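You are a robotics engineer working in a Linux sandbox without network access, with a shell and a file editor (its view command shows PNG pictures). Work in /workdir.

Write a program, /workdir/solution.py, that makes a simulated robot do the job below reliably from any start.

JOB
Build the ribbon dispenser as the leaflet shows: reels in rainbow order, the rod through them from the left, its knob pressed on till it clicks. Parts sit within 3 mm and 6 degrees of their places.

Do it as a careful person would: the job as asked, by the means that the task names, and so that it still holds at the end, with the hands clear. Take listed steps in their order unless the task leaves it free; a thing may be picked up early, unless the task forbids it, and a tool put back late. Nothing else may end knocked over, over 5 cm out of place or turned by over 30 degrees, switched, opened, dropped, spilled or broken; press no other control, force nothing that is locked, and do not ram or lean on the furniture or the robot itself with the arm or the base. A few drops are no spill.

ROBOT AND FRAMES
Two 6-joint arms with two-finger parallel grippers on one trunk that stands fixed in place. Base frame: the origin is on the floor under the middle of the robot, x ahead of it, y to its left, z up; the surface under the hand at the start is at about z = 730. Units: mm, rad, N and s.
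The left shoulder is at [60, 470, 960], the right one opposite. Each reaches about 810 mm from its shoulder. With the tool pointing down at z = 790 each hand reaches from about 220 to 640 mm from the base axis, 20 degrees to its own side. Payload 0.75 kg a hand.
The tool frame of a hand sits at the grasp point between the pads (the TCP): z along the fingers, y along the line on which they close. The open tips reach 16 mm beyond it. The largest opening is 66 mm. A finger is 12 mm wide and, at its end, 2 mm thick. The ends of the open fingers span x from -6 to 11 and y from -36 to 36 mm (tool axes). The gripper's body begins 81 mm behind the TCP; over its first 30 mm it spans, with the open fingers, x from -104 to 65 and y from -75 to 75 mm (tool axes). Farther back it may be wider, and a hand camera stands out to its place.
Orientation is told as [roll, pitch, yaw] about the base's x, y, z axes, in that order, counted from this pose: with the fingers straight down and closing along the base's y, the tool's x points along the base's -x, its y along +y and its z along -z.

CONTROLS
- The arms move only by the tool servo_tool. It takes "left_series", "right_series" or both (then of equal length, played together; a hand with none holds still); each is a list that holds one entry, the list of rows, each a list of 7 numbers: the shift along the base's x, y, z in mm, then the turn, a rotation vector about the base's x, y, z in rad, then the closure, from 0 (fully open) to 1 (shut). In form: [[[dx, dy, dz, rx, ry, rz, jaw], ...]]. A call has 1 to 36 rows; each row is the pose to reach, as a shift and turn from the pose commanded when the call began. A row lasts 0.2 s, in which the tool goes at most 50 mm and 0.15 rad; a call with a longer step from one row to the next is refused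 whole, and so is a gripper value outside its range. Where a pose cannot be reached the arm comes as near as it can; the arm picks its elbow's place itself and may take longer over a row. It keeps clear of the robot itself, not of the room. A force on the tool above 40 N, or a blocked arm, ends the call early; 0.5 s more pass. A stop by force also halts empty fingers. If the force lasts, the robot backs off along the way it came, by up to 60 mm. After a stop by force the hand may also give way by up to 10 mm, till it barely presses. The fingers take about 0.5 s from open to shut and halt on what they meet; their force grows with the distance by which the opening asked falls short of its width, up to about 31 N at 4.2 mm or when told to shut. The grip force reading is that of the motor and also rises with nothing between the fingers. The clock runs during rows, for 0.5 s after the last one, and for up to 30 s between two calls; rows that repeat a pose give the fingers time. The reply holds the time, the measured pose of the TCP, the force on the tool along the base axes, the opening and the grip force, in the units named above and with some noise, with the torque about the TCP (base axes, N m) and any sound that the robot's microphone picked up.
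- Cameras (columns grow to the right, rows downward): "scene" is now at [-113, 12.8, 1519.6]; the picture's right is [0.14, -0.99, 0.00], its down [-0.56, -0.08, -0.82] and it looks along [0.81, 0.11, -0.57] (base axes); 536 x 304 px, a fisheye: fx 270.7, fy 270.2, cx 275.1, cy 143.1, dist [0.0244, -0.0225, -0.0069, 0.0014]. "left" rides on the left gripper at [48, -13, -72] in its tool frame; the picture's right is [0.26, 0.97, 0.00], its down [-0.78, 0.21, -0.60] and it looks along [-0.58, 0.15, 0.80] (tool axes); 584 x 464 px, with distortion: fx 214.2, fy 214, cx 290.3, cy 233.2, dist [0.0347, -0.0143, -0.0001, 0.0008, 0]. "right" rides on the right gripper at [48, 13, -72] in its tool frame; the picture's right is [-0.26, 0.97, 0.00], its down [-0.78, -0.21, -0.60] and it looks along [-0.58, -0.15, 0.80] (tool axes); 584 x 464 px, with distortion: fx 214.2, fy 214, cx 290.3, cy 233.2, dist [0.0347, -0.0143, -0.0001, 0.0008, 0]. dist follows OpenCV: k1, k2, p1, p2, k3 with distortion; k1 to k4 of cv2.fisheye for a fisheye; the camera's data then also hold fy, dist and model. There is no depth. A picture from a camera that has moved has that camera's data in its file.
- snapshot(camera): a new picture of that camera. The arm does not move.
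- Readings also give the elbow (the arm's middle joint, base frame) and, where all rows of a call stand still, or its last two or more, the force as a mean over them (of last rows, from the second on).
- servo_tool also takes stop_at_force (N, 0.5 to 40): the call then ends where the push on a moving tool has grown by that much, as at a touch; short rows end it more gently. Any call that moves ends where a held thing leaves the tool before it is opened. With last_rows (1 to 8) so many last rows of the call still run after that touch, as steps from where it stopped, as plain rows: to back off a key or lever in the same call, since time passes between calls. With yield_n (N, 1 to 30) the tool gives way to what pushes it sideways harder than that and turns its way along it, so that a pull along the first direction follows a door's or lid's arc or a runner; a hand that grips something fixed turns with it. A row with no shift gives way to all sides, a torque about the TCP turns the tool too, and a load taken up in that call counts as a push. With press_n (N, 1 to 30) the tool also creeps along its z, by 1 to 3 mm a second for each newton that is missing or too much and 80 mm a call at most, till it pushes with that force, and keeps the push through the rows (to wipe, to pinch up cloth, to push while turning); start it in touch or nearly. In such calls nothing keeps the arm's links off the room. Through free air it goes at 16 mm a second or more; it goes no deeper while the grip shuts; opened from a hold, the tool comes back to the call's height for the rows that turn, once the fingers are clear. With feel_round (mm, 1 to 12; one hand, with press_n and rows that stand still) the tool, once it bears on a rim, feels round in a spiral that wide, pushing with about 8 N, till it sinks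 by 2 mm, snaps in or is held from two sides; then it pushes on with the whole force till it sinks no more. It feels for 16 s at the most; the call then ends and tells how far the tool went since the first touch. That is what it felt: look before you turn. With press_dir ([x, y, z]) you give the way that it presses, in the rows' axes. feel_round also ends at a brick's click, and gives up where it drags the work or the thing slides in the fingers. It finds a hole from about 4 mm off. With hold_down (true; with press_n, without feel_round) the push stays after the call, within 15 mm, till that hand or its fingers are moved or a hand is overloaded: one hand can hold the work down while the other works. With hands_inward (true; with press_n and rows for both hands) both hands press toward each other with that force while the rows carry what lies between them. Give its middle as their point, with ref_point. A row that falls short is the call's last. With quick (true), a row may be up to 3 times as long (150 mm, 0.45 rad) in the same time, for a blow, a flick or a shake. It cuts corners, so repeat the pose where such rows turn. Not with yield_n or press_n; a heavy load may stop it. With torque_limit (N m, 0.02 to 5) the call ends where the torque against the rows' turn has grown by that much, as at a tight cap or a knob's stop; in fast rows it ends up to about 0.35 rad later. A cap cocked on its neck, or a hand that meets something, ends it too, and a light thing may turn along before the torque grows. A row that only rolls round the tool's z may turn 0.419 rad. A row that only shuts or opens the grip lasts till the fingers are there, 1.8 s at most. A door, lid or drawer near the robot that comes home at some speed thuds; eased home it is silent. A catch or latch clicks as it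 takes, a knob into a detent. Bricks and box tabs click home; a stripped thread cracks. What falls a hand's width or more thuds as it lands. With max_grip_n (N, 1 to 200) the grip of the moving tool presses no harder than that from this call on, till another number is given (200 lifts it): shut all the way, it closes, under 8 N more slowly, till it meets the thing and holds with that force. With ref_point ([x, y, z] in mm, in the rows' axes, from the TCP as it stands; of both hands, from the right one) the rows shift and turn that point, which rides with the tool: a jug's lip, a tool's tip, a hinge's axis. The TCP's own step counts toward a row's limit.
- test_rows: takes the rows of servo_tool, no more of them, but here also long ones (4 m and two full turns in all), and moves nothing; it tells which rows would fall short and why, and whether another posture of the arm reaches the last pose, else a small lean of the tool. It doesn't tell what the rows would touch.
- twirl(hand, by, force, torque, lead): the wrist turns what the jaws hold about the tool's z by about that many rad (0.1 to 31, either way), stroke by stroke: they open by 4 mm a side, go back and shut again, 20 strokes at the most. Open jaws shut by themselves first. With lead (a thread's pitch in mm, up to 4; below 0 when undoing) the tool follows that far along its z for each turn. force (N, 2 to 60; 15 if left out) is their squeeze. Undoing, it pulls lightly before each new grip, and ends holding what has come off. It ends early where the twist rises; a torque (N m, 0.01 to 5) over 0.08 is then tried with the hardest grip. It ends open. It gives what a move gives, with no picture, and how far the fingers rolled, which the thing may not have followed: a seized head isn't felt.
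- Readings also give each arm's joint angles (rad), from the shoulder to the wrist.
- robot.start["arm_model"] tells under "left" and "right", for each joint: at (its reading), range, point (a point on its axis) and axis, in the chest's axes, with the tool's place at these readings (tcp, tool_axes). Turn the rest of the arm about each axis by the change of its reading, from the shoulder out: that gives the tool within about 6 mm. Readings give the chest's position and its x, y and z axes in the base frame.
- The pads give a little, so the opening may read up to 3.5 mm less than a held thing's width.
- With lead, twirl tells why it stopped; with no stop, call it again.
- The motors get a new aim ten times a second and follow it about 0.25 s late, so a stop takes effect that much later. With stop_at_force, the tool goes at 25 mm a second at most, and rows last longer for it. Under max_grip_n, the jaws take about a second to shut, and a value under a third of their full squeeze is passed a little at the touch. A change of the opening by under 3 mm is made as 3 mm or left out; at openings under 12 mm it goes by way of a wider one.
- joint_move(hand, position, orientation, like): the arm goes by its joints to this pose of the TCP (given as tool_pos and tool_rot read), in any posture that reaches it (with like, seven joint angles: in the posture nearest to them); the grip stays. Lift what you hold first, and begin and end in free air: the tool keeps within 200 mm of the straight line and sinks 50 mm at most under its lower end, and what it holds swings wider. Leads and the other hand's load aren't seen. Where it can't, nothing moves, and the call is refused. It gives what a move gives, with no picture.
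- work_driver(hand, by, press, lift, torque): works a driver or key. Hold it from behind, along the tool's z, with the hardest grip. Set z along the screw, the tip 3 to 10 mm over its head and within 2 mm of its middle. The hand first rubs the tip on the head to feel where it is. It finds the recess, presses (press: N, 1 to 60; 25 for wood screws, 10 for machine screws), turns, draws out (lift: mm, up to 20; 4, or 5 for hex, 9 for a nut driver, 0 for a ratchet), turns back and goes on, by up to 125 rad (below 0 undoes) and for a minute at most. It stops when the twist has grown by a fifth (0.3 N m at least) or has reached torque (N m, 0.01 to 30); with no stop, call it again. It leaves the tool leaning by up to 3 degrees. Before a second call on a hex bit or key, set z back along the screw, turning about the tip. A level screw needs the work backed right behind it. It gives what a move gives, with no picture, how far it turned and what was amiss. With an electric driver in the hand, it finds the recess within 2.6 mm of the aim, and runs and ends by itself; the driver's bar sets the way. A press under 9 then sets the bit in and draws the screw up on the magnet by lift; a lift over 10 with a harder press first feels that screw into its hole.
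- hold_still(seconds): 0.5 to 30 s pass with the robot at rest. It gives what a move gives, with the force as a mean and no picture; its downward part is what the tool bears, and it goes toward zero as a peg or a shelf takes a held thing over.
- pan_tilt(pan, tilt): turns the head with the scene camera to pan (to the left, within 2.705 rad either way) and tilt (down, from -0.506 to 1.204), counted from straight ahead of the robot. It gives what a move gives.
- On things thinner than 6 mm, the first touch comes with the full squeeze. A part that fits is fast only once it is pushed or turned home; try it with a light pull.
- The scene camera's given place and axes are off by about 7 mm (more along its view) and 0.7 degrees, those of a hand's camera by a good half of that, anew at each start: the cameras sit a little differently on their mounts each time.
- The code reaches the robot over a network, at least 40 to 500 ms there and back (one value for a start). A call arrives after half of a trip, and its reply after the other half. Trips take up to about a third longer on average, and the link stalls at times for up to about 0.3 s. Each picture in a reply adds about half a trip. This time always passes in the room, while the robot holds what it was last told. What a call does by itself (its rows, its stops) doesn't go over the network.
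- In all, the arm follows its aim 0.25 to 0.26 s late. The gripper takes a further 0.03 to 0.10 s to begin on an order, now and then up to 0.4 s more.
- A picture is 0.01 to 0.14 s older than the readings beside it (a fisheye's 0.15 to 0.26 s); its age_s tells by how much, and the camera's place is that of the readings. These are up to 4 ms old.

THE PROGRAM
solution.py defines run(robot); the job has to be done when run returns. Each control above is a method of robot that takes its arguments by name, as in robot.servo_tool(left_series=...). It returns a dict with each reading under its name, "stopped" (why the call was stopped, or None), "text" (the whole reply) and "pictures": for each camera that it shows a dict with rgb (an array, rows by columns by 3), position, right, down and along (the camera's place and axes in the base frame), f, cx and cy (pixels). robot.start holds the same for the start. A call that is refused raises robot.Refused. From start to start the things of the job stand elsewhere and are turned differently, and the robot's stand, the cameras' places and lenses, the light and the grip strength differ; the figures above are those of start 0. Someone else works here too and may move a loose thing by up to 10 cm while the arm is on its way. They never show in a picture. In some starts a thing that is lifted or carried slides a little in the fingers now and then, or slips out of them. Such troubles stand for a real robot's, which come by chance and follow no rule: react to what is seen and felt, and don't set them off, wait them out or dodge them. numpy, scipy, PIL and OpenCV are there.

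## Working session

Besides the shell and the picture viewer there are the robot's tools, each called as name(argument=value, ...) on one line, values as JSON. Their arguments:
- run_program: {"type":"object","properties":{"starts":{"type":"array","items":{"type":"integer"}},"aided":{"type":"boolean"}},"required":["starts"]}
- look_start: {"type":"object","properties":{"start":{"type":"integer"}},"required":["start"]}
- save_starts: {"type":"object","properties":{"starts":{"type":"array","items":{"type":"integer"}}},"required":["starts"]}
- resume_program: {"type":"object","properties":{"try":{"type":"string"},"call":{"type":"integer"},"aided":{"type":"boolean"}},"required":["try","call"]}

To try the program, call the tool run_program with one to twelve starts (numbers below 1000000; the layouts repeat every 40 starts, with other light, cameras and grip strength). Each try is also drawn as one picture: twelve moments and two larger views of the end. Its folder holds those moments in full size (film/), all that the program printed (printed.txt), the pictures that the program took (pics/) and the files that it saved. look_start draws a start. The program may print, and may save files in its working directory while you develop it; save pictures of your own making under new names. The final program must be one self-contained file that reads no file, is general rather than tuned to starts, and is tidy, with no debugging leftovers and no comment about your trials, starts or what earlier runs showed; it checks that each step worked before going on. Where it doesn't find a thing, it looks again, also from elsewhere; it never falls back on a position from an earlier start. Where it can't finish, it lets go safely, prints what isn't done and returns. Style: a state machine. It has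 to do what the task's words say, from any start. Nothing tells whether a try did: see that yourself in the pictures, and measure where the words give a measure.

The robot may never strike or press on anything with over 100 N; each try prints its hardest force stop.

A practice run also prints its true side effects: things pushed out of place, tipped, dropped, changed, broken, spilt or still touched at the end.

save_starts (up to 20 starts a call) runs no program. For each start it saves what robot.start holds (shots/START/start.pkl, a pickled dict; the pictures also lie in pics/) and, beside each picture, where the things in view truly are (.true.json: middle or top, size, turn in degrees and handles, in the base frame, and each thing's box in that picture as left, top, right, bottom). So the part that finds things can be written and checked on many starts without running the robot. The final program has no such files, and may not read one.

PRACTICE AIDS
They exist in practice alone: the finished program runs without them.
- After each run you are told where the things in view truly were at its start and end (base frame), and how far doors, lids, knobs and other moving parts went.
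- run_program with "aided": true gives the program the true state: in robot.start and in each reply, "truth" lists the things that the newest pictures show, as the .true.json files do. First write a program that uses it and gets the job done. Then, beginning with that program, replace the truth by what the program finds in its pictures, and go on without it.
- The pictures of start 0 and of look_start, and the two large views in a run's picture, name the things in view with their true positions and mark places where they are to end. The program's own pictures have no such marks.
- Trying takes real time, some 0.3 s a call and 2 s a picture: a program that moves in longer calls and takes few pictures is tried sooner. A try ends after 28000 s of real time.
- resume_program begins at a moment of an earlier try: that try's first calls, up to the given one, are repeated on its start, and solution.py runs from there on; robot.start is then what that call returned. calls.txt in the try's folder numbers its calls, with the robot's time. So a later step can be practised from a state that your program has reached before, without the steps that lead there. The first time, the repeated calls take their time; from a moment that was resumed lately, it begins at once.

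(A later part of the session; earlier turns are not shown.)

```bash
cd /workdir; cat src/f_parts.py src/g_bench.py
```

```text
# ---------------------------------------------------------------- parts and how to hold them

TIP, PAD_MIDDLE = 16.0, 2.6
HALF_TURNS = [pose(rotation=turn(np.pi * axis)) for axis in (X, Y, Z)]
SPINS = [pose(rotation=turn(angle * Y)) for angle in np.radians(np.arange(0, 360, 7.5))]
ON_FACE, ON_SIDE = turn(np.pi / 2 * X), turn(np.pi / 2 * Y)


class Grasp:
    """A tool pose on a part: the fingertips reach a given depth beyond a point, leaning about the closing line."""

    def __init__(self, point, closing, lean, depth, width, cost):
        along = turn(np.radians(lean) * closing) @ -Z
        self.pose = pose(point, np.c_[np.cross(closing, along), closing, along]) @ pose((-PAD_MIDDLE, 0, depth - TIP))
        self.width, self.cost = width, cost
        self.opening = min(width + 16, 62 if width < 52 else FULL_OPENING) if width else 0


class Kind:
    """What is known of a kind of part: its grasps, the turns that leave it alike, the ways it can lie
    (first the one in which it is set down), and the share of its edges that must match for it to count as seen."""

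    def __init__(self, grasps, symmetries, rests, least_share=FAIR_SHARE):
        self.grasps, self.symmetries, self.rests, self.least_share = grasps, symmetries, rests, least_share
        self.round = len(symmetries) >= len(SPINS)


LEANS, ALL_LEANS = range(-60, 61, 10), range(-90, 91, 10)
FACE_GRASPS = [Grasp((-15, 0, 39), Y, lean, 6, 10, 0) for lean in LEANS]  # beside the bore, in which a pad can catch
CHEEK_KIND = Kind(
    FACE_GRASPS + [Grasp((0, 0, 48), X, lean, depth, 54, 3 - depth / 10) for lean in ALL_LEANS for depth in (1, 3, 10)],
    [pose(), HALF_TURNS[2]],
    [pose(), pose((0, 0, 5), ON_FACE), pose((0, 0, 27), ON_SIDE)])
REEL_KIND = Kind(
    [Grasp((0, 0, 0), X, lean, depth, 50, 1 - depth / 10) for lean in ALL_LEANS for depth in (4, 7, 10)],
    SPINS + [spin @ HALF_TURNS[2] for spin in SPINS],
    [pose((0, 0, 9), ON_FACE), pose((0, 0, 25))], 0.35)
ROD_KIND = Kind(
    [Grasp((0, 9, 0), sign * X, sign * lean, depth, 22, 1 - depth / 8)
     for sign in SIGNS for lean in range(-60, 1, 10) for depth in (3, 5, 8)],
    SPINS, [pose((0, 0, 10.9), turn(0.035 * X))], POOR_SHARE)
KNOB_KIND = Kind(
    [Grasp((0, -9, 0), sign * X, sign * lean, depth, 22, 1 - depth / 8)
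     for sign in SIGNS for lean in range(-60, 91, 10) for depth in (3, 5, 8)],
    SPINS, [pose((0, 0, 11)), pose((0, 0, 0), ON_FACE.T), pose((0, 0, 19), ON_FACE)], 0.35)
END_GRASPS = [grasp for grasp in KNOB_KIND.grasps if min(grasp.pose[1, 0], grasp.pose[1, 2]) > 0.45]
RAIL_KIND = Kind(
    [Grasp((0, offset, 0), X, lean, depth, 22, abs(offset - 36) / 30 + (lean / 50) ** 2 - depth / 5)
     for offset in (-36, -12, 12, 33, 48) for lean in range(-50, 51, 10) for depth in (-1, 1, 3.4)],
    [pose()] + HALF_TURNS, [pose((0, 0, 5)), pose((0, 0, 11), ON_SIDE)])
BACKING_POSES = [Grasp(HEAD_LENGTH * Y + 5.2 * turn(np.radians(lean) * X) @ Y, -X, -lean, 0, 0, 0) for lean in (-40, -50)]


class Part:
    """A loose part: where it is believed to be, in the board frame, or in the tool's while it is held."""

    def __init__(self, name, kind, shape, colour, frame, stands=()):
        self.name, self.kind, self.shape, self.colour = name, kind, shape, colour
        self.pose, self.stands = frame, stands
        self.grasp = self.grip = self.grip_doubt = None
        self.skin = np.vstack([shape.corners[::3], shape.edges[::6, :3]])

    def middle(self):
        return carry(self.pose, (self.shape.lows.min(0) + self.shape.highs.max(0)) / 2)

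    def doubt(self, frame, shift, angle):
        """Covariance of its pose from deviations along the outer axes; a round part's spin is left alone."""
        covariance = spread(shift, angle)
        if self.kind.round:
            keep = np.eye(6)
            keep[3:, 3:] -= 0.999 * np.outer(frame[:3, 1], frame[:3, 1])
            covariance = keep @ covariance @ keep.T
        return covariance


def misfit(part, frame, place):
    """How far a part's pose is from a place, in mm and degrees, whichever way round it is."""
    if part.kind.round:
        angle = degrees_between(frame[:3, 1], place[:3, 1])
        angle = min(angle, 180 - angle) if part.kind is REEL_KIND else angle
    else:
        angle = min(np.degrees(np.linalg.norm(difference(frame @ other, place)[3:])) for other in part.kind.symmetries)
    return np.linalg.norm(frame[:3, 3] - place[:3, 3]), angle


def tube(sections, spacing):
    """Points on the skin of a tube through rectangular (z, x0, x1, y0, y1) sections."""
    points = []
    for first, last in zip(sections, sections[1:]):
        for z, x0, x1, y0, y1 in np.linspace(first, last, int(abs(first[0] - last[0]) / spacing) + 2):
            xs, ys = (np.linspace(a, b, int((b - a) / spacing) + 2) for a, b in ((x0, x1), (y0, y1)))
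            points += [(x, y, z) for x in xs for y in (y0, y1)] + [(x, y, z) for x in (x0, x1) for y in ys[1:-1]]
    return np.array(points)


FINGER_SKIN = np.vstack([tube([(TIP, -3, 8.4, 0, 2.5), (4, -6.5, 11.3, 0, 6), (-20, -15, 17.3, 2, 13)], 4),
                         tube([(-26, -18, 19, 3, 15), (-52, -26, 23, 6, 26), (-80, -24, 22, 6, 26)], 10)])
BODY_SKIN = np.vstack([tube([(-81, -12, 12, -12, 12), (-81, -40, 25, -28, 28), (-81, -60, 38, -44, 44),
                             (-81, -82, 52, -60, 60), (-81, -104, 65, -75, 75), (-115, -104, 65, -75, 75)], 17),
                       tube([(-135, -70, 60, -55, 55), (-250, -50, 50, -50, 50)], 25),
                       tube([(-66, 38, 62, -24, 24), (-80, 38, 66, -24, 24)], 12)])
SURROUNDINGS = Shape([block((-900, 900), (-1200, 1200), (-50, -6), "mat", traced=False),
                      block((-300, 300), (-900, MAT[2] - 50), (-6, 40), "mat", traced=False),
                      block((-300, 300), (MAT[3] + 80, 900), (-6, 40), "mat", traced=False),
                      block((MAT[1] + 75, 500), (-900, 900), (-6, 270), "mat", traced=False)])


def finger_skin(opening):
    half = FINGER_SKIN + Y * opening / 2
    return np.vstack([half, half * [1, -1, 1]])


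def finger_bodies(tool, opening):
    return [(FINGERS[side], tool @ pose(side * Y * opening / 2)) for side in SIGNS]


def clearance(points, bodies, limit):
    """How far the nearest of the points stays outside the bodies, up to a limit."""
    for shape, frame in bodies:
        local = carry(inverse(frame), points)
        near = ((shape.lows < local.max(0) + limit) & (shape.highs > local.min(0) - limit)).all(1)
        for i in np.flatnonzero(near):
            close = local[((local > shape.lows[i] - limit) & (local < shape.highs[i] + limit)).all(1)]
            if len(close):
                planes = shape.pieces[i].planes
                limit = min(limit, (close @ planes[:, :3].T + planes[:, 3]).max(1).min())
                if limit < 0:
                    return limit
    return limit


def posture_cost(arm, tool):
    """Low for a posture that is upright and far from the arm's limits and the trunk."""
    q = arm.joints(tool) if tool[2, 2] < -0.3 else None
    room = -1 if q is None else arm.trunk_room(q)
    if room < 0:
        return np.inf
    return (1.5 * (1 + tool[2, 2]) + 2.5 * max(0, 1.4 - q[2]) ** 2 + 40 * max(0, q[1] - 1.05) ** 2
            + 8 * max(0, 0.55 - q[4]) ** 2 + 0.04 * (q[3] ** 2 + q[5] ** 2) + 3 * max(0, 1 - room / 35) ** 2)


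def crowding_cost(tool, grasp, obstacles):
    """Low where the hand has room at a grasp, open and shut, and on its way out."""
    back = tool @ pose(-18 * Z)
    fingers = np.vstack([carry(tool, finger_skin(grasp.width)), carry(tool, finger_skin(grasp.opening)),
                         carry(back, finger_skin(grasp.opening))])
    finger_room = clearance(fingers, obstacles, 3.0)
    body_room = clearance(carry(tool, BODY_SKIN), obstacles, 18.0) if finger_room > 0.5 else 0
    return np.inf if body_room < 5 else 1.5 * (1 - finger_room / 3) ** 2 + 2 * (1 - body_room / 18) ** 2


class Station:
    """A place where a part is taken or left, with what stands round it.

    The part may have to come in along a long straight lead, and may be let go a little high."""

    def __init__(self, part, frame, obstacles, preference=None, heights=(0,), lead=(0,)):
        self.frames = [frame @ symmetry for symmetry in part.kind.symmetries]
        self.obstacles, self.preference, self.heights, self.lead = obstacles, preference, heights, lead

    def options(self, arm, grip):
        """The reachable poses of the part for a tool pose on it, cheapest first."""
        found = []
        for frame in self.frames:
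            cost = max(posture_cost(arm, shifted(frame @ grip, shift)) for shift in self.lead)
            if cost < np.inf:
                cost += self.preference(frame @ grip) if self.preference else 0
                found += [(cost + 0.15 * height, shifted(frame, height * Z)) for height in self.heights]
        return sorted(found, key=lambda option: option[0])

    def best(self, options, grip, grasp, bound=np.inf):
        result = (np.inf, None)
        for cost, frame in options:
            if cost >= min(result[0], bound):
                break
            cost += crowding_cost(frame @ grip, grasp, self.obstacles)
            result = min(result, (cost, frame), key=lambda option: option[0])
        return result


class Plan:
    def __init__(self, cost=np.inf, arm=None, grasp=None, start=None, end=None):
        self.cost, self.arm, self.grasp, self.start, self.end = cost, arm, grasp, start, end
        self.grip = grasp and inverse(grasp.pose)

    def upset_by(self, grip):
        """Whether the part sits so differently in the fingers that the hand may have no room at the end."""
        change = difference(inverse(grip), inverse(self.grip))
        return np.linalg.norm(change[:3]) > 3.5 or np.linalg.norm(change[3:]) > 0.1


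def plan_carry(source, target, arms, grasps, bound=np.inf):
    """The best arm and grasp to take a part from one station to another."""
    candidates = []
    for arm, grasp in itertools.product(arms, grasps):
        takes = source.options(arm, grasp.pose)
        leaves = target.options(arm, grasp.pose) if takes else []
        if leaves:
            candidates.append((grasp.cost + takes[0][0] + leaves[0][0], arm, grasp, takes, leaves))
    plan = Plan(bound)
    for least, arm, grasp, takes, leaves in sorted(candidates, key=lambda candidate: candidate[0]):
        if least >= plan.cost:
            break
        take, start = source.best(takes, grasp.pose, grasp, plan.cost - grasp.cost - leaves[0][0])
        if start is None:
            continue
        leave, end = target.best(leaves, grasp.pose, grasp, plan.cost - grasp.cost - take)
        if grasp.cost + take + leave < plan.cost:
            plan = Plan(grasp.cost + take + leave, arm, grasp, start, end)
    return plan


# ---------------------------------------------------------------- the workbench as it is believed to be

class Bench:
    """The kit and the arms: keeps the belief of where things are, and moves the hands among them."""

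    def __init__(self, robot):
        self.robot = robot
        self.left, self.right = self.arms = [Arm(robot, "left"), Arm(robot, "right")]
        self.base, self.base_doubt = pose(), spread((0.5, 0.5, 0.1), (0.05, 0.05, 0.3))
        self.cheeks = [Part("cheek", CHEEK_KIND, CHEEK, "maple", pose((x, y, 0))) for x, y in CHEEK_STANDS]
        stands = [pose((x, y, 27.3)) for x, y in REEL_STANDS]
        self.reels = [Part("reel", REEL_KIND, REELS[colour], colour, stand, stands) for colour, stand in zip(RAINBOW, stands)]
        self.rod = Part("rod", ROD_KIND, ROD, "maple", pose(ROD_STAND), [pose(ROD_STAND)])
        self.knob = Part("knob", KNOB_KIND, KNOB, "white", pose(KNOB_STAND), [pose(KNOB_STAND)])
        self.rail = Part("tie rail", RAIL_KIND, RAIL, "walnut", None)
        self.parts = self.cheeks + self.reels + [self.rod, self.knob, self.rail]
        self.working = set(self.arms)

    def resting(self, *without):
        """Everything that is not in a hand, the board and the base first."""
        loose = [(p.shape, p.pose) for p in self.parts if p.pose is not None and p.grip is None and p not in without]
        return [(BOARD, pose()), (BASE, self.base)] + loose

    def on_axis(self, part, frame):
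        """Whether a pose has the rod at or in the left bore, or the knob at or on the rod's tip."""
        end = carry(self.base, (0, ROD_END if part is self.rod else -ROD_END, ROD_HEIGHT))
        x, y, z = carry(inverse(frame), end)
        return part in (self.rod, self.knob) and np.hypot(x, z) < 8 and -SHAFT_LENGTH - 12 < y < 20

    def obstacles(self, *without):
        return self.resting(*without) + [(SURROUNDINGS, pose())]

    # ------------------------------------------------------------ looking

    def in_view(self, view, *without):
        """What a hand's camera has before it."""
        holders = [arm for arm in self.arms if arm.held not in (None, *without)]
        loads = [(arm.held.shape, view.tool @ arm.held.grip if arm is view.arm else arm.load()) for arm in holders]
        return self.resting(*without) + view.fingers + loads

    def look(self, arm, free=True):
        """A picture from a hand, located by what it shows or else by the readings.

        One that is located calibrates the arm, if it is taken out of touch with things or shows that the board slid."""
        view, camera, doubt = arm.snapshot()
        doubt = doubt if free else doubt + spread(0.7, 0.3)
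        others = [body for other in self.working - {arm} for body in finger_bodies(other.tool(), other.width)]

        def hold_at(frame):
            view.arm, view.pose, view.tool = arm, frame, frame @ inverse(arm.lens())
            view.fingers = finger_bodies(view.tool, arm.width) + others

        hold_at(camera)
        view.located = locate(view, self.in_view(view), camera, doubt)
        if view.located:
            change = difference(view.pose, camera)
            slid = change @ np.linalg.solve(doubt + 6 * view.covariance + spread(0.7, 0.3), change) > 20
            for each in self.arms if slid else []:
                each.doubt[:6, :6] += BOARD_SLIDE
            if free or slid:
                arm.calibrate(view)
        hold_at(view.pose if view.located else camera)
        balance(view, self.in_view(view))
        return view

    def sight(self, view, part, carrier=np.eye(4)):
        return view, self.in_view(view, part), carrier

    def refine_base(self, views):
        sights = [(view, [body for body in self.in_view(view) if body[0] is not BASE], pose()) for view in views]
        doubt = self.base_doubt + spread((0.15, 0.15, 0.02), (0.01, 0.01, 0.08))
        frame, doubt, _, share = fit_body(BASE, sights, self.base, doubt, (3, 2))
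        if share > FAIR_SHARE:
            self.base, self.base_doubt = frame, 4 * doubt

    def coloured(self, part, frame, views):
        """The largest share of a part's visible faces that have its colours, were it at the given pose."""
        faces = [face_colours(view, part.shape, frame, self.sight(view, part)[1]) for view in views]
        return max(resembles(view, seen, colours).sum() / (len(seen) + 5) for view, (seen, colours) in zip(views, faces))

    def refit(self, part, views, shift=(2, 2, 0.5), angle=(1.5, 1.5, 3), least=None):
        """Fits a resting part near its believed pose; tells whether it is there."""
        doubt = part.doubt(part.pose, shift, angle)
        sights = [self.sight(view, part) for view in views]
        frame, _, _, share = fit_body(part.shape, sights, part.pose, doubt, (9, 5, 3, 2))
        there = share > (least or part.kind.least_share) and self.coloured(part, frame, views) > GOOD_COLOUR / 2
        if there:
            part.pose = frame
        return there

    def spot(self, part, views, likely=(), least=FAIR_SHARE):
        """Searches for a part near likely poses and all over the views; tells whether it was found."""
        sights, guesses, best = [self.sight(view, part) for view in views], [], 0
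        lying = [found for view, bodies, _ in sights
                 for found in sightings(view, bodies, part.shape, part.colour, part.kind.rests)]
        for _, frame in sorted(lying, key=lambda found: -found[0]):
            if len(guesses) < 36 and all(np.greater(misfit(part, frame, other), (8, 14)).any() for other in guesses):
                guesses.append(frame)
        doubts = [((5, 5, 1), (2, 2, 8))] * len(guesses) + [(4, 5)] * len(likely)
        for frame, doubt in zip([*guesses, *likely], doubts):
            frame, _, score, share = fit_body(part.shape, sights, frame, part.doubt(frame, *doubt), (12, 8, 5, 3, 2))
            if score * share > best and share > least and self.coloured(part, frame, views) > GOOD_COLOUR:
                part.pose, best = frame, score * share
        return best > 0

    def unmoved(self, part, view):
        """Fits a resting part near its believed pose, unless it is better matched elsewhere; tells whether it is there."""
        believed, middle = part.pose, part.middle()
        if self.spot(part, [view], [believed]) and np.linalg.norm(part.middle() - middle) > 8:
            return False
        part.pose = believed
        return self.refit(part, [view])

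    def search(self, part, near, likely=()):
        """Looks for a part from one place after another, and measures it from close by; tells whether it was found."""
        spots = sorted(((x, y, 0) for x in (-110, 60) for y in range(-330, 400, 140)),
                       key=lambda spot: np.linalg.norm(near - spot))
        wishes = [(near * [1, 1, 0], 215, heading, 0.45) for heading in (0, 1.2, -1.2)]
        wishes += [(spot, 215, heading, 0.5) for heading in (0, 1.4, -1.4) for spot in spots]
        part.pose = None
        for view in self.views(wishes):
            if self.spot(part, [view], likely, POOR_SHARE):
                close = self.views([(part.middle(), 160, heading, 0.6) for heading in (0, 1.3, -1.3)])
                if self.spot(part, [view, *close], [part.pose, *likely]):
                    return True
                part.pose = None
        return False

    def sort_reels(self, views):
        """Names the reels by the colours seen on them and puts them in rainbow order."""
        hues = []
        for reel in self.reels:
            seen = np.vstack([tint(face_colours(view, reel.shape, reel.pose, self.sight(view, reel)[1])[0]) - view.neutral
                              for view in views])
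            hues.append(unit(seen[np.linalg.norm(seen, axis=1) > 0.25].sum(0)))
        wanted = unit(tint(np.array([COLOURS[colour] for colour in RAINBOW], float)))
        self.reels = [self.reels[i] for i in linear_sum_assignment(-wanted @ np.transpose(hues))[1]]
        for reel, colour in zip(self.reels, RAINBOW):
            reel.name, reel.colour, reel.shape = colour + " reel", colour, REELS[colour]

    def note_grip(self, part, grasp, view):
        """Measures how a part sits in the fingers that have just shut on it, and so have centred it."""
        aside = carry(inverse(view.tool) @ part.pose, grasp.pose[:3, 3])[1]
        frame = shifted(part.pose, -aside * view.tool[:3, 1])
        doubt = part.doubt(frame, (1.5, 1.5, 0.5), (2, 2, 2))
        fit = fit_body(part.shape, [self.sight(view, part)], frame, doubt, (10, 6, 3, 2))
        if fit[3] > part.kind.least_share:
            frame, doubt = fit[:2]
        axes = both(view.tool[:3, :3])
        part.grasp, part.grip, view.arm.held = grasp, inverse(view.tool) @ frame, part
        part.grip_doubt = 2 * axes.T @ doubt @ axes + part.doubt(part.grip, 0.3, 0.4)

    def watch_grip(self, view):
        """Updates how the held part sits in the fingers, where it may have slid or swung; tells whether it is seen."""
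        part = view.arm.held
        sights = [self.sight(view, part, view.tool)]
        steady = part.grip_doubt + part.doubt(part.grip, 0.15, 0.2)
        slid = part.grip_doubt + part.doubt(part.grip, (4, 0.5, 4), (1.5, 7, 1.5))
        grip, doubt, score, share = fit_body(part.shape, sights, part.grip, steady, (3, 2))
        score, down = 1.12 * score, unit(view.tool[2, :3] * [-1, 0, -1])
        slides = [*np.outer((0, 7, 14, 21, -9), down), *np.outer((9, -9), np.cross(down, Y))]
        for swings in ((0,), (10, -10, 22, -22), (40, -40, 65, -65)):
            for swing, slide in itertools.product(np.radians(swings), slides):
                start = shifted(turned_about(part.grip, (PAD_MIDDLE, 0, TIP - 8), swing * Y), slide)
                fit = fit_body(part.shape, sights, start, slid, (18, 12, 7, 4, 2))
                if fit[2] > score and fit[3] > share:
                    grip, doubt, score, share = fit
            if share > SURE_SHARE:
                break
        if share > part.kind.least_share:
            part.grip, part.grip_doubt = grip, 2 * doubt
        return share > part.kind.least_share

    def watch_lean(self, cheek, view):
        """Updates how a cheek stands in its slot: upright, unless it is clearly seen to lean."""
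        upright = pose(carry(self.base, (0, np.sign(cheek.pose[1, 3]) * CHEEK_Y, CHEEK_SEAT)),
                       turn(np.cross(cheek.pose[:3, 2], Z)) @ cheek.pose[:3, :3])
        sights = [self.sight(view, cheek)]
        cheek.pose, _, score, _ = fit_body(CHEEK, sights, upright, spread((0.3, 0.3, 0.1), 0.2), (3, 2))
        score = 1.2 * score + 3
        for lean in np.radians([0, -3, 3]):
            start = pose(upright[:3, 3], turn(lean * X) @ upright[:3, :3])
            frame, _, fit, share = fit_body(CHEEK, sights, start, spread((0.3, 0.3, 0.1), (1.5, 0.3, 0.3)), (7, 4, 2))
            if fit > score and share > FAIR_SHARE:
                cheek.pose, score = frame, fit

    def seen_load(self, arm, free=True):
        """The held part's pose by a new picture."""
        view = self.look(arm, free)
        self.watch_grip(view)
        return view.tool @ arm.held.grip

    # ------------------------------------------------------------ moving

    def room(self, arm, q):
        """The free space round a hand and its load at a posture, up to 20 mm."""
        points = [finger_skin(max(arm.width, arm.opening) if arm.held is None else arm.width)[::2], BODY_SKIN]
        if arm.held is not None:
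            points.append(carry(arm.held.grip, arm.held.skin))
        return clearance(carry(arm.tool(q), np.vstack(points)), self.obstacles(), min(20.0, arm.trunk_room(q)))

    def travel(self, arm, goal):
        """Takes a hand from free air to a pose in free air, over whatever lies between."""
        for other in self.working - {arm}:
            if other.held is None:
                self.park(other)
        self.working.add(arm)
        arm.get_in_step()
        here, end = arm.tool(), arm.joints(goal, nearly=True)
        for height in (0, 90, 120, 150, 180, 220):
            tops = [shifted(frame, max(height - frame[2, 3], 0) * Z) for frame in (here, goal)]
            rise = arm.line(tops[:1], 30) if height > here[2, 3] else []
            fall = arm.line([goal], 30, tops[1]) if height > goal[2, 3] else []
            swing = arm.swing(rise[-1] if rise else arm.angles, arm.joints(tops[1], nearly=True))
            needed = min(18, self.room(arm, arm.angles) + 0.1 * height, self.room(arm, end) + 0.1 * height) - 0.5
            if all(self.room(arm, q) > needed for q in swing):
                break
        arm.follow(rise + swing + fall)

    def park(self, arm):
        """Puts an empty hand away at its own side."""
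        self.working.discard(arm)
        arm.get_in_step()
        here = arm.tool()
        rise = arm.line([shifted(here, max(170 - here[2, 3], 1) * Z)], 30)
        home = arm.linkage.backward(pose((270, -arm.side * 60, 30), FINGERS_DOWN))[0]
        arm.follow(rise + arm.swing(rise[-1], home))

    def unload(self):
        """Takes the push off what the hands touch, both together."""
        drive({arm: arm.pressing(arm.tool()[:3, 3], [(arm.tool(), np.zeros(3), 4)]) for arm in self.working})

    def viewpoint(self, arm, target, distance, heading, tilt):
        """The tool pose whose camera looks at a point, tilted from the vertical toward a heading."""
        axes = turn(heading * Z) @ turn((0.63 - tilt) * Y) @ FINGERS_DOWN
        sight = axes @ arm.mount[:3, 2]
        return pose(np.asarray(target) - distance * sight - axes @ arm.mount[:3, 3], axes)

    def views(self, wishes):
        """Pictures of points, each from as near the wished distance and direction as an empty hand can get."""
        for target, distance, heading, tilt in wishes:
            options = []
            for arm, farther, more in itertools.product(self.arms, (0, 35, 70), (0, 0.2, 0.45)):
                arm.opening = FULL_OPENING
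                tool = self.viewpoint(arm, target, distance + farther, heading, tilt + more)
                cost = posture_cost(arm, tool) + 0.006 * farther + 0.8 * more + 0.5 * (arm not in self.working)
                options.append((cost, arm, tool))
            for cost, arm, tool in sorted(options, key=lambda option: option[0]):
                if cost < np.inf and self.room(arm, arm.joints(tool)) > 15:
                    self.travel(arm, tool)
                    yield self.look(arm)
                    break

    def roomy(self, part, frames):
        """Those of the poses in which a part is clear of everything else, the roomier ones first."""
        others = [(FIXTURES, pose())] + self.resting(part)[1:]
        rooms = np.array([clearance(carry(frame, part.skin), others, 20) for frame in frames])
        return [frames[i] for i in np.argsort(-rooms, kind="stable") if rooms[i] > 8]

    def free_places(self, part):
        """Poses in which a part can be set down the usual way: its free stands, and spots all over the mat."""
        spots = itertools.product(sorted(range(-195, 200, 15), key=abs), (-105, -90, -120, -150, -135, -165, -75, 100))
        places, others = [], self.resting(part)[1:]
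        for frame in self.roomy(part, [pose((x, y, 0)) @ part.kind.rests[0] for y, x in spots]):
            if all(np.linalg.norm(frame - place) > 40 for place in places):
                places.append(frame)
        return [stand for stand in part.stands if clearance(carry(stand, part.skin), others, 5) == 5] + places

    def turned_places(self, part, frame):
        """Poses in which a part can be laid on the mat with the same side up as in a given pose."""
        places = []
        for y, yaw in itertools.product((0, 70, -70, 140, -140), np.radians([0, 45, -45, 90, -90, 135, -135, 180])):
            laid = pose(rotation=turn(yaw * Z) @ frame[:3, :3])
            corners = carry(laid, part.shape.corners)
            places.append(shifted(laid, np.r_[(-120, y) - corners[:, :2].mean(0), -corners[:, 2].min()]))
        return self.roomy(part, places)

    def reach(self, arm, goal, tolerance=1.0, pace=10.0, tries=3):
        """Moves in a straight line to a tool pose in free air, and corrects what is left."""
        for _ in range(tries):
            arm.move(goal, pace=pace)
            if np.linalg.norm(difference(goal, arm.tool())[:3]) < tolerance:
                break
```

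```bash
cd /workdir; cat src/a_geometry.py src/b_model.py
```

```text
"""Builds the ribbon dispenser with two arms.

All planning is done in the board frame: its origin lies on the mat under the middle of the
dispenser's base, x points away from the robot, y to the left along the rod, z up (mm, rad).
Each hand's camera is located by fitting a model of the kit to its picture; that corrects the
arm's readings and shows how a part sits in the fingers. A state machine runs the leaflet's steps.
"""
import contextlib
import copy
import itertools

import cv2
import numpy as np
from scipy.linalg import block_diag
from scipy.ndimage import gaussian_filter1d
from scipy.optimize import linear_sum_assignment
from scipy.spatial import ConvexHull
from scipy.spatial.transform import Rotation

X, Y, Z = np.eye(3)


# ---------------------------------------------------------------- geometry

def unit(v):
    v = np.asarray(v, float)
    return v / (np.linalg.norm(v, axis=-1, keepdims=True) + 1e-12)


def turn(vector):
    """Rotation matrix of a rotation vector."""
    return cv2.Rodrigues(np.asarray(vector, float))[0]


def turn_vector(matrix):
    return Rotation.from_matrix(matrix).as_rotvec()


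def nearest_rotation(matrix):
    u, _, vt = np.linalg.svd(matrix)
    return u @ vt


def pose(position=(0, 0, 0), rotation=None):
    result = np.eye(4)
    result[:3, 3] = position
    if rotation is not None:
        result[:3, :3] = rotation
    return result


def inverse(frame):
    return pose(-frame[:3, :3].T @ frame[:3, 3], frame[:3, :3].T)


def carry(frame, points):
    return np.asarray(points, float) @ frame[:3, :3].T + frame[:3, 3]


def shifted(frame, shift):
    return pose(frame[:3, 3] + shift, frame[:3, :3])


def nudged(frame, change):
    """The frame moved by a shift and a turn about its own origin, both in the outer axes."""
    return pose(frame[:3, 3] + change[:3], turn(change[3:]) @ frame[:3, :3])


def difference(goal, frame):
    """The change that nudges a frame onto the goal."""
    return np.r_[goal[:3, 3] - frame[:3, 3], turn_vector(goal[:3, :3] @ frame[:3, :3].T)]


def between(first, last, share):
    return nudged(first, share * difference(last, first))


def turned_about(frame, point, vector):
    return pose(point, turn(vector)) @ pose(-np.asarray(point, float)) @ frame


def skew(v):
    return np.array([[0, -v[2], v[1]], [v[2], 0, -v[0]], [-v[1], v[0], 0]])


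def both(rotation):
    """The 6 x 6 matrix that turns a shift and a turn together."""
    return np.kron(np.eye(2), rotation)


def spread(shift, angle, rotation=np.eye(3)):
    """Covariance of a pose from deviations in mm and degrees along the given axes."""
    sigma = np.r_[np.broadcast_to(shift, 3), np.radians(np.broadcast_to(angle, 3))]
    return both(rotation) @ np.diag(sigma ** 2) @ both(rotation).T


def degrees_between(a, b):
    return np.degrees(np.arccos(np.clip(np.dot(unit(a), unit(b)), -1, 1)))


# ---------------------------------------------------------------- the kit, as convex pieces

COLOURS = {
    "mat": (112, 112, 116), "walnut": (135, 92, 72), "maple": (215, 178, 125), "brass": (185, 140, 55),
    "label": (235, 210, 160), "white": (225, 218, 210), "hollow": (45, 32, 26), "bore": (120, 114, 108),
    "red": (200, 45, 50), "orange": (230, 120, 40), "yellow": (225, 190, 55), "green": (65, 150, 70),
    "blue": (55, 105, 190), "purple": (130, 65, 165), "black": (25, 24, 24),
}
RAINBOW = ("red", "orange", "yellow", "green", "blue", "purple")
TABLE_HEIGHT = 730.0
MAT = (-190, 130, -340, 380)
GRID_PITCH = 20
BASE_TOP = 16.0
CHEEK_Y = 76.5
TAB_DEPTH = 12.0
CHEEK_TOP = 74.0
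PEG_TIP = 83.0
BORE_HEIGHT = 39.4
CHEEK_SEAT = BASE_TOP - TAB_DEPTH
ROD_HEIGHT = CHEEK_SEAT + BORE_HEIGHT
SHAFT_LENGTH, HEAD_LENGTH = 176.0, 18.0
KNOB_LENGTH, KNOB_DEPTH = 19.0, 9.8
ROD_END = (SHAFT_LENGTH - KNOB_DEPTH) / 2
REEL_REST = 43.5
POCKET_PITCH = 22.5


class Piece:
    """A convex solid of one colour: its bounding planes and sample points along its edges."""

    def __init__(self, points, colour, step=2.0, traced=True):
        self.colour = colour
        hull = ConvexHull(np.asarray(points, float))
        corners, faces = hull.points, hull.equations
        self.corners = corners[hull.vertices]
        self.planes = faces[np.unique(np.round(faces, 4) + 0.0, axis=0, return_index=True)[1]]
        self.middle = (corners.min(0) + corners.max(0)) / 2
        self.radius = np.linalg.norm(corners - self.middle, axis=1).max()
        samples = [np.empty((0, 12))]
        for i, k in np.ndindex(hull.neighbors.shape if traced else (0, 0)):
            j = hull.neighbors[i, k]
            if j < i or faces[i, :3] @ faces[j, :3] > 0.9999:
                continue
            a, b = corners[np.delete(hull.simplices[i], k)]
            length = np.linalg.norm(b - a)
            if length > 0.5:
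                count = max(1, round(length / step))
                spots = a + (np.arange(count)[:, None] + 0.5) / count * (b - a)
                rest = np.r_[(b - a) / length, faces[i, :3], faces[j, :3]]
                samples.append(np.c_[spots, np.tile(rest, (count, 1))])
        self.edges = np.vstack(samples)


def block(x, y, z, colour, **options):
    return Piece(list(itertools.product(x, y, z)), colour, **options)


def prism(outline, axis, ends, colour, **options):
    return Piece([np.insert(np.array(p, float), axis, e) for p in outline for e in ends], colour, **options)


def lathe(profile, axis, colour, centre=(0, 0), sides=24):
    """A solid of revolution from (place along the axis, radius) pairs."""
    angles = np.arange(sides) * 2 * np.pi / sides
    ring = np.c_[np.cos(angles), np.sin(angles)] * (1 + 3.3 / sides ** 2)
    return Piece([np.insert(centre + r * p, axis, e) for e, r in profile for p in ring], colour)


def arc(u, v, radius, quarter):
    angles = (quarter + np.linspace(0, 1, 5)) * np.pi / 2
    return list(np.c_[u + radius * np.cos(angles), v + radius * np.sin(angles)])


def rounded(half_u, half_v, radius):
    u, v = half_u - radius, half_v - radius
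    return arc(u, v, radius, 0) + arc(-u, v, radius, 1) + arc(-u, -v, radius, 2) + arc(u, -v, radius, 3)


def disc(half_length, radius, axis, colour, centre=(0, 0), sides=20):
    return lathe([(-half_length, radius), (half_length, radius)], axis, colour, centre, sides)


class Shape:
    """A rigid set of pieces."""

    def __init__(self, pieces):
        self.pieces = pieces
        self.edges = np.vstack([p.edges for p in pieces])
        self.middles = np.array([p.middle for p in pieces])
        self.radii = np.array([p.radius for p in pieces])
        self.corners = np.vstack([p.corners for p in pieces])
        self.lows = np.array([p.corners.min(0) for p in pieces])
        self.highs = np.array([p.corners.max(0) for p in pieces])
        self.colours = np.array([COLOURS[p.colour] for p in pieces], float)


REEL_STANDS = [(x, y) for x in (-25, 75) for y in (-180, -240, -300)]
CHEEK_STANDS = [(75, 230), (75, 310)]
ROD_STAND = (-96, 346, 17)
KNOB_STAND = (-130, -230.6, 11)
SIGNS = (-1, 1)


def board_shape():
    pieces = [block(MAT[:2], MAT[2:], (-6, 0), "mat", step=5)]
    for a, b in itertools.product(SIGNS, SIGNS):
        pieces.append(block((a * 24.5, a * 50.5), (b * 95.5, b * 103.5), (0, 7.8), "maple"))
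        pieces.append(block((a * 42.5, a * 50.5), (b * 77.5, b * 95.5), (0, 7.8), "maple"))
        for x, y in CHEEK_STANDS:
            pieces.append(block((x + a * 14, x + a * 24), (y + b * 5.6, y + b * 11.6), (0, 10), "maple"))
    for a in SIGNS:
        for y in (200, 300):
            x = ROD_STAND[0]
            pieces.append(block((x + a * 6, x + a * 12.3), (y - 5, y + 5), (0, 17), "maple"))
        x, y = KNOB_STAND[0], KNOB_STAND[1] - 9.5
        pieces.append(block((x + a * 8.5, x + a * 12.5), (y - 12, y + 12), (0, 2.8), "maple"))
        for x, y in REEL_STANDS:
            wedge = [(x + a * u, z) for u, z in ((9, 0), (25.5, 0), (25.5, 13), (21.5, 13))]
            pieces.append(prism(wedge, 1, (y - 13, y + 13), "maple"))
            pieces.append(block((x - 11, x + 11), (y + a * 10.2, y + a * 13), (0, 12), "maple"))
    return Shape(pieces)


def base_shape():
    pieces = [prism(rounded(42, 95, 7), 2, (0, BASE_TOP), "walnut"),
              block((-39, -30), (-30, 30), (BASE_TOP, 16.7), "label")]
    for a in SIGNS:
        pieces.append(block((-18.4, 18.4), (a * 71.1, a * 81.9), (15.9, BASE_TOP + 0.02), "hollow"))
        wedge = [(a * x, z) for x, z in ((12, 16), (25.4, 16), (25.4, 29), (21.3, 29), (12, 18))]
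        pieces.append(prism(wedge, 1, (-69, 69), "walnut"))
    for y in (np.arange(7) - 3) * POCKET_PITCH:
        fin = [(y - 1.5, 16), (y + 1.5, 16), (y - 1.5, 30), (y + 1.5, 30), (y - 0.3, 32), (y + 0.3, 32)]
        pieces.append(prism(fin, 0, (-17, 17), "walnut", traced=False))
    return Shape(pieces)


def cheek_shape():
    """Origin in the middle of the tab's end."""
    top = CHEEK_TOP - 6
    outline = [(-27, TAB_DEPTH), (27, TAB_DEPTH)] + arc(21, top, 6, 0) + arc(-21, top, 6, 1)
    return Shape([prism(outline, 1, (-5, 5), "maple"),
                  block((-18, 18), (-5, 5), (0, TAB_DEPTH), "maple"),
                  lathe([(CHEEK_TOP, 3), (PEG_TIP - 1.2, 3), (PEG_TIP, 2)], 2, "brass", sides=16),
                  disc(5.02, 5.6, 1, "hollow", (0, BORE_HEIGHT), 16)])


def reel_shape(colour):
    flanges = [lathe([(a * 7.5, 25), (a * 9, 25)], 1, "white", sides=48) for a in SIGNS]
    return Shape(flanges + [disc(7.5, 23.8, 1, colour, sides=36), disc(9.02, 22, 1, colour, sides=36),
                            disc(9.04, 13, 1, "white"), disc(9.06, 8.3, 1, "bore")])


def rod_shape():
    """Origin under the head; the shaft runs along -y."""
    shaft = [(0, 5), (1.5 - SHAFT_LENGTH, 5), (-SHAFT_LENGTH, 3.8)]
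    return Shape([lathe(shaft, 1, "maple"), lathe([(0, 9), (2, 11), (14, 11), (HEAD_LENGTH, 7)], 1, "walnut")])


def knob_shape():
    """Origin in the mouth of its hole, which faces +y."""
    return Shape([lathe([(0, 8), (-3, 11), (-15, 11), (-KNOB_LENGTH, 7)], 1, "white"),
                  lathe([(0.02, 5.2), (-1, 5.2)], 1, "bore", sides=16)])


def rail_shape():
    holes = [disc(5.02, 3.4, 2, "hollow", (0, a * CHEEK_Y), 16) for a in SIGNS]
    return Shape([prism(rounded(11, 88, 5), 2, (-5, 5), "walnut")] + holes)


def finger_shape(side):
    """One finger in the tool's axes, with its tip's inner face at y = 0."""
    sections = [(16.3, -2.2, 7.8, 0, 2.5), (-38, -21.5, 20, 5, 18), (-52, -25.5, 22, 6, 25), (-60, -22, 20, 6.5, 25)]
    blade = [(x, side * y, z) for z, *r in sections for x in r[:2] for y in r[2:]]
    return Shape([Piece(blade, "black", traced=False),
                  block((-20, 18), (side * 6.5, side * 25), (-82, -60), "black", traced=False)])


BOARD, BASE, CHEEK, ROD, KNOB, RAIL = (board_shape(), base_shape(), cheek_shape(), rod_shape(),
                                       knob_shape(), rail_shape())
FIXTURES = Shape(BOARD.pieces[1:])
REELS = {colour: reel_shape(colour) for colour in RAINBOW}
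FINGERS = {side: finger_shape(side) for side in SIGNS}
```

```bash
cd /workdir; cat src/e_arm.py
```

```text
# ---------------------------------------------------------------- the arms

UPPER_ARM, ELBOW_OFFSET = np.hypot(300, 59.55), np.arctan2(59.55, 300)
FOREARM, HAND_LENGTH, WRIST_REACH = 300.0, 199.8, 597.0
JOINT_RANGE = np.array([[-3.0, -1.7, 0.3, -2.95, 0.15, -2.95], [3.0, 1.2, 3.0, 2.95, 2.1, 2.95]])
FINGERS_DOWN = np.diag([-1.0, 1.0, -1.0])
FULL_OPENING = 66.0
JOINT_STIFFNESS = np.array([80.0, 220, 220, 120, 150, 100])
TRUNK_EDGE = np.array([118.0, -135.0])
HAND_BALLS = np.array([[-16.0, 0, -19, 49], [-10, 0, -76, 70], [-10, 0, -126, 70]])


class Interrupted(Exception):
    """A step went another way than planned."""


class Halted(Interrupted):
    """The controller ended a move early."""


def about_y(angle):
    c, s = np.cos(angle), np.sin(angle)
    return np.array([[c, 0, s], [0, 1, 0], [-s, 0, c]])


def about_z(angle):
    c, s = np.cos(angle), np.sin(angle)
    return np.array([[c, -s, 0], [s, c, 0], [0, 0, 1]])


def eased(count):
    """Shares of a way that starts and ends slowly."""
    return (1 - np.cos(np.pi * np.arange(1, count + 1) / count)) / 2


def kalman(state, covariance, rows, gaps, noise):
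    gain = covariance @ rows.T @ np.linalg.inv(rows @ covariance @ rows.T + noise)
    return state + gain @ gaps, covariance - gain @ rows @ covariance


class Linkage:
    """The nominal kinematics of one arm, from its shoulder, with the elbow up."""

    def __init__(self, sense):
        self.sense = sense

    def forward(self, q):
        """The tool's pose, and the torque of gravity on each joint in N m."""
        swivel = about_z(self.sense * q[0])
        elbow = swivel @ about_y(q[1] + ELBOW_OFFSET) @ Z * UPPER_ARM
        forearm = swivel @ about_y(q[1] + q[2])
        wrist = elbow + forearm[:, 2] * FOREARM
        rolled = forearm @ about_z(self.sense * q[3])
        axes = rolled @ about_y(q[4]) @ about_z(self.sense * q[5])
        hand, lever = 85 * axes[:, 2], skew(-Z).T * 9.81e-3
        loads = (0, swivel[:, 1] @ lever @ (1.1 * elbow + 1.9 * wrist + hand),
                 swivel[:, 1] @ lever @ (1.9 * (wrist - elbow) + hand),
                 self.sense * forearm[:, 2] @ lever @ hand, rolled[:, 1] @ lever @ hand, 0)
        return pose(wrist + axes[:, 2] * HAND_LENGTH, axes), np.array(loads)

    def backward(self, tool, reach=WRIST_REACH):
        """Joint angles for a tool pose, and by how much it lies beyond the reach."""
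        wrist = tool[:3, 3] - tool[:3, 2] * HAND_LENGTH
        length = np.linalg.norm(wrist)
        span = np.clip(length, 120, reach)
        inner = np.arccos((UPPER_ARM ** 2 + span ** 2 - FOREARM ** 2) / (2 * UPPER_ARM * span))
        bend = np.arccos((span ** 2 - UPPER_ARM ** 2 - FOREARM ** 2) / (2 * UPPER_ARM * FOREARM))
        heading, lean = np.arctan2(wrist[1], wrist[0]), np.arccos(wrist[2] / length) - inner
        m = (about_z(heading) @ about_y(lean + bend)).T @ tool[:3, :3]
        q = np.array([self.sense * heading, lean - ELBOW_OFFSET, bend + ELBOW_OFFSET,
                      self.sense * np.arctan2(m[1, 2], m[0, 2]), np.arccos(np.clip(m[2, 2], -1, 1)),
                      self.sense * np.arctan2(m[2, 1], -m[2, 0])])
        return q, abs(length - span)


class Friction:
    """Learns how far each joint rests from its command, by its load and the way it last moved."""

    def __init__(self):
        self.weights = 1e-3 * np.array([[0, 0, 2.5, 0], [0, -1.5, 3, 1.1], [0, -1.3, 2, 0.8]] + [[0, 0, 3.5, 0]] * 3)
        sigmas = [[1.5, 0, 1.5, 0], [4, 1.0, 3, 0.4], [4, 1.2, 2, 0.4]] + [[2, 6, 1.5, 1]] * 3
        self.doubts = [np.diag(1e-6 * np.square(sigma)) for sigma in sigmas]
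        self.scatter = 1e-6 * np.square([2.0, 3.0, 4.5, 2.0, 4.0, 2.0])

    @staticmethod
    def features(loads, ways):
        return np.c_[np.ones(6), loads, ways, ways * np.abs(loads)]

    def lead(self, loads, ways):
        return (self.weights * self.features(loads, ways)).sum(1)

    def learn(self, loads, ways, leads):
        for j in np.flatnonzero(ways):
            row = self.features(loads, ways)[j]
            gap = np.clip(leads[j] - row @ self.weights[j], -0.015, 0.015)
            drifted = self.doubts[j] + np.diag([2e-7, 0, 5e-8, 0])
            self.weights[j], self.doubts[j] = kalman(self.weights[j], drifted, row[None], np.array([gap]), self.scatter[j])


class Arm:
    """One arm with its hand and camera.

    Its errors (shoulder pose, joint offsets, sag, camera mount) are estimated from located pictures,
    so that tool poses can be read and asked for in the board frame."""

    def __init__(self, robot, name):
        self.robot, self.name = robot, name
        self.side = 1 if name == "left" else -1
        self.linkage, self.friction = Linkage(-self.side), Friction()
        start = robot.start
        chest = pose(start["chest position"], nearest_rotation(np.transpose(start["chest axes"])))
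        self.shoulder = chest @ pose(start["arm_model"][name]["point"][1])
        self.mount = inverse(self.read_pose(start)) @ View(start["pictures"][name]).given
        self.opening = FULL_OPENING
        self.held, self.force, self.heard, self.trunk_margin = None, np.zeros(3), "", 0
        self.read(start)
        self.command, self.in_step = self.angles, False
        self.place_board(pose())

    def place_board(self, board):
        """Starts the estimate afresh from a rough pose of the board in the robot's frame."""
        self.root = inverse(board) @ self.shoulder
        self.errors = np.zeros(24)
        self.doubt = np.diag(np.square(np.r_[20, 20, 12, 0.006, 0.006, 0.03, [0.012] * 3, [0.05] * 3,
                                             0, 0.001, 0.0015, 0.008, 0.008, 0, [2.6] * 3, [0.005] * 3]))

    def read_pose(self, reply):
        axes = Rotation.from_euler("xyz", reply[self.name + "_tool_rot"]).as_matrix() @ FINGERS_DOWN
        return pose(reply[self.name + "_tool_pos"], axes)

    def read(self, reply):
        self.angles = np.delete(reply[self.name + "_joint angles"], 2)
        self.width = reply[self.name + "_gripper_width"]
        self.heard += str(reply.get("heard", ""))

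    def tool(self, q=None, errors=None):
        """The true tool pose at the given joint readings."""
        q, errors = self.angles if q is None else q, self.errors if errors is None else errors
        true = q + errors[6:12] + errors[12:18] * self.linkage.forward(q)[1]
        return nudged(self.root, errors[:6]) @ self.linkage.forward(true)[0]

    def lens(self, errors=None):
        """The camera's pose on the tool."""
        return nudged(self.mount, (self.errors if errors is None else errors)[18:])

    def joints(self, tool, nearly=False):
        """Joint readings for a true tool pose: None where it is out of reach, unless nearly will do."""
        true, beyond = self.linkage.backward(inverse(nudged(self.root, self.errors[:6])) @ tool)
        if beyond > 0 and not nearly:
            return None
        q = true - self.errors[6:12] - self.errors[12:18] * self.linkage.forward(true)[1]
        within = np.clip(q, *JOINT_RANGE)
        return within if nearly or (within == q).all() else None

    def trunk_room(self, q):
        """How far the hand stays off the upper front edge of the beam that carries the shoulders."""
        beyond = carry(self.linkage.forward(q)[0], HAND_BALLS[:, :3])[:, ::2] - TRUNK_EDGE
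        return (np.linalg.norm(np.maximum(beyond, 0), axis=1) - HAND_BALLS[:, 3]).min() - self.trunk_margin

    def shun_trunk(self):
        """Backs off the robot's body, and keeps farther from it from now on."""
        self.trunk_margin += 8
        row = [12, 0, 4, 0, 0, 0, float(1 - self.opening / FULL_OPENING)]
        self.read(self.robot.servo_tool(**{self.name + "_series": [[row, row]]}))

    def expected_camera(self, q, errors):
        """The camera's pose, how it changes with the errors, and the noise that the readings give it."""
        camera = self.tool(q, errors) @ self.lens(errors)
        rows = np.array([difference(self.tool(q, errors + step) @ self.lens(errors + step), camera) / 1e-4
                         for step in 1e-4 * np.eye(len(errors))]).T
        return camera, rows, rows[:, 6:12] @ rows[:, 6:12].T * 0.0007 ** 2 + spread(0.15, 0.04)

    def snapshot(self):
        """A new picture, with the camera pose expected for it and the covariance of that."""
        reply = self.robot.snapshot(camera=self.name)
        self.heard += str(reply.get("heard", ""))
        view = View(reply["pictures"][self.name])
        read = inverse(self.shoulder) @ view.given @ inverse(self.mount)
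        view.angles = self.linkage.backward(read, UPPER_ARM + FOREARM - 0.1)[0]
        if np.abs(view.angles - self.angles).max() > 0.03:
            view.angles = self.angles
        self.doubt[6:12, 6:12] += np.eye(6) * 0.0003 ** 2
        camera, rows, noise = self.expected_camera(view.angles, self.errors)
        return view, camera, rows @ self.doubt @ rows.T + noise

    def calibrate(self, view):
        """Improves the estimate of the arm's errors with a located view."""
        errors = self.errors
        for _ in range(3):
            camera, rows, noise = self.expected_camera(view.angles, errors)
            gaps = difference(view.pose, camera) + rows @ (errors - self.errors)
            errors, doubt = kalman(self.errors, self.doubt, rows, gaps, noise + 6 * view.covariance)
        self.errors, self.doubt = errors, doubt

    def line(self, goals, pace, start=None):
        """Joint path along straight lines through tool poses, at the given mm a row."""
        path, frame = [], self.tool() if start is None else start
        for goal in goals:
            change = difference(goal, frame)
            length = max(np.linalg.norm(change[:3]), 300 * np.linalg.norm(change[3:]))
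            shares = eased(int(np.ceil(1.4 * length / pace + 1e-6)))
            path += [self.joints(nudged(frame, share * change), nearly=True) for share in shares]
            frame = goal
        return path

    def swing(self, first, last):
        """Joint path straight through joint space."""
        length = np.abs((last - first) * [14, 14, 10, 7, 7, 7]).sum()
        return [first + share * (last - first) for share in eased(int(length) + 2)]

    def commands(self, path):
        """Joint commands that make the readings follow a path in spite of friction and gravity."""
        anchor, ways, result = self.angles, np.zeros(6), []
        for q in path:
            moves = np.abs(q - anchor) > 0.0015
            ways = np.where(moves, np.sign(q - anchor), ways)
            anchor = np.where(moves | (ways * (q - anchor) > 0), q, anchor)
            result.append(anchor + self.friction.lead(self.linkage.forward(anchor)[1], ways))
        self.ways, self.force = ways, np.zeros(3)
        return result

    def commanded_pose(self, command):
        return self.shoulder @ self.linkage.forward(command)[0]

    def rows(self, commands):
        origin = self.commanded_pose(self.command)
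        closure = 1 - self.opening / FULL_OPENING
        return [[*difference(self.commanded_pose(q), origin).tolist(), float(closure)] for q in commands]

    def lose_step(self):
        """The controller changed the command itself; it is guessed until the next absolute move."""
        self.command = self.angles + self.friction.lead(self.linkage.forward(self.angles)[1], np.zeros(6))
        self.in_step, self.force = False, np.zeros(3)

    def get_in_step(self):
        """In free air: an absolute move on the spot, after which the command is known again."""
        if not self.in_step:
            self.lose_step()
            goal = self.commanded_pose(self.command)
            angles = Rotation.from_matrix(goal[:3, :3] @ FINGERS_DOWN).as_euler("xyz")
            with contextlib.suppress(self.robot.Refused):
                self.read(self.robot.joint_move(hand=self.name, position=goal[:3, 3].tolist(), orientation=angles.tolist(),
                                                like=np.insert(self.angles, 2, 0).tolist()))
                self.in_step = True

    def follow(self, path, free=True):
        """Moves along a joint path. In free air the outcome also teaches the friction model."""
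        before = path[max(len(path) - 5, 0)] if len(path) > 5 else self.angles
        drive({self: self.commands(path)})
        if free and self.in_step:
            moved = self.ways * (self.angles - before) > 0.003
            self.friction.learn(self.linkage.forward(self.angles)[1], self.ways * moved, self.command - self.angles)

    def move(self, *goals, pace=12.0, free=True):
        self.follow(self.line(goals, pace), free)

    def torques(self, point, force):
        """The joint torques in N m that make the hand push with a force at a point."""
        local = carry(inverse(self.tool()), point)
        speeds = [(carry(self.tool(self.angles + step), local) - point) / 1e-4 for step in 1e-4 * np.eye(6)]
        return 1e-3 * np.array(speeds) @ force

    def pressing(self, point, stages):
        """Joint commands for work in touch at a point. Each stage is a tool pose, a force and a number of rows."""
        frame, last, force, result = self.tool(), self.angles, self.force, []
        for goal, push, count in stages:
            torques = np.linspace(self.torques(point, force), self.torques(point, push), count + 1)[1:]
            for share, torque in zip(np.arange(1, count + 1) / count, torques):
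                q = self.joints(between(frame, goal, share), nearly=True)
                ways = np.clip((q - last) / 0.0006 + np.clip(torque / 0.3, -1, 1), -1, 1)
                result.append(q + self.friction.lead(self.linkage.forward(q)[1], ways) + torque / JOINT_STIFFNESS)
                last = q
            frame, force = goal, push
        self.force = force
        return result

    def press(self, point, *stages):
        drive({self: self.pressing(point, stages)})

    def grips(self):
        """Whether the opening is still that of the part in the fingers."""
        return -5 < self.width - self.held.grasp.width < 3.5

    def load(self):
        """The held part's pose by the readings."""
        return self.tool() @ self.held.grip

    def holding(self, frame):
        """The tool pose that puts the held part at a pose."""
        return frame @ inverse(self.held.grip)

    def set_opening(self, opening):
        self.opening = opening
        drive({self: [self.command]})


class Aim:
    """Leads a held part along a way into a narrow place, trimming out the sideways error that persists."""

    def __init__(self, arm, way, tip):
        self.arm, self.way, self.tip = arm, way, tip
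        self.trim = np.zeros(6)

    def go(self, *frames):
        """Moves the part through poses; gives how far it falls short of the last, and how far its tip is beside it."""
        arm, across = self.arm, np.eye(3) - np.outer(self.way, self.way)
        arm.move(*(arm.holding(nudged(frame, self.trim)) for frame in frames), pace=5, free=False)
        error = difference(frames[-1], arm.load())
        short = error[:3] @ self.way
        if short < 3:
            limit = np.repeat([2.5, 0.02], 3)
            self.trim = np.clip(self.trim + 0.6 * np.r_[across @ error[:3], error[3:]], -limit, limit)
        return short, np.linalg.norm(across @ (carry(frames[-1], self.tip) - carry(arm.load(), self.tip)))


def drive(commands):
    """Plays each arm's joint commands together, in rows and calls of the size that the controller takes."""
    arms = list(commands)
    steps = [np.array([arm.command for arm in arms])]
    for goal in map(np.array, zip(*commands.values())):
        last = steps[-1]
        changes = [difference(arm.commanded_pose(b), arm.commanded_pose(a)) for arm, a, b in zip(arms, last, goal)]
        size = max(max(np.linalg.norm(c[:3]) / 42, np.linalg.norm(c[3:]) / 0.125) for c in changes)
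        steps += list(np.linspace(last, goal, int(size) + 2)[1:])
    steps.append(steps[-1])
    for first in range(1, len(steps), 36):
        part = np.array(steps[first:first + 36])
        series = {arm.name + "_series": [arm.rows(part[:, i])] for i, arm in enumerate(arms)}
        reply = arms[0].robot.servo_tool(**series)
        halted = reply["stopped"] or "out of reach" in reply["text"]
        for i, arm in enumerate(arms):
            arm.read(reply)
            arm.command = part[-1, i]
            if "robot's body" in reply["text"] and len(arms) == 1:
                arm.shun_trunk()
            if halted:
                arm.lose_step()
        if halted:
            raise Halted(reply["stopped"] or "a pose was out of reach")
        for arm in arms:
            if arm.held is not None and not arm.grips():
                raise Interrupted(f"the {arm.held.name} has slipped out")
```

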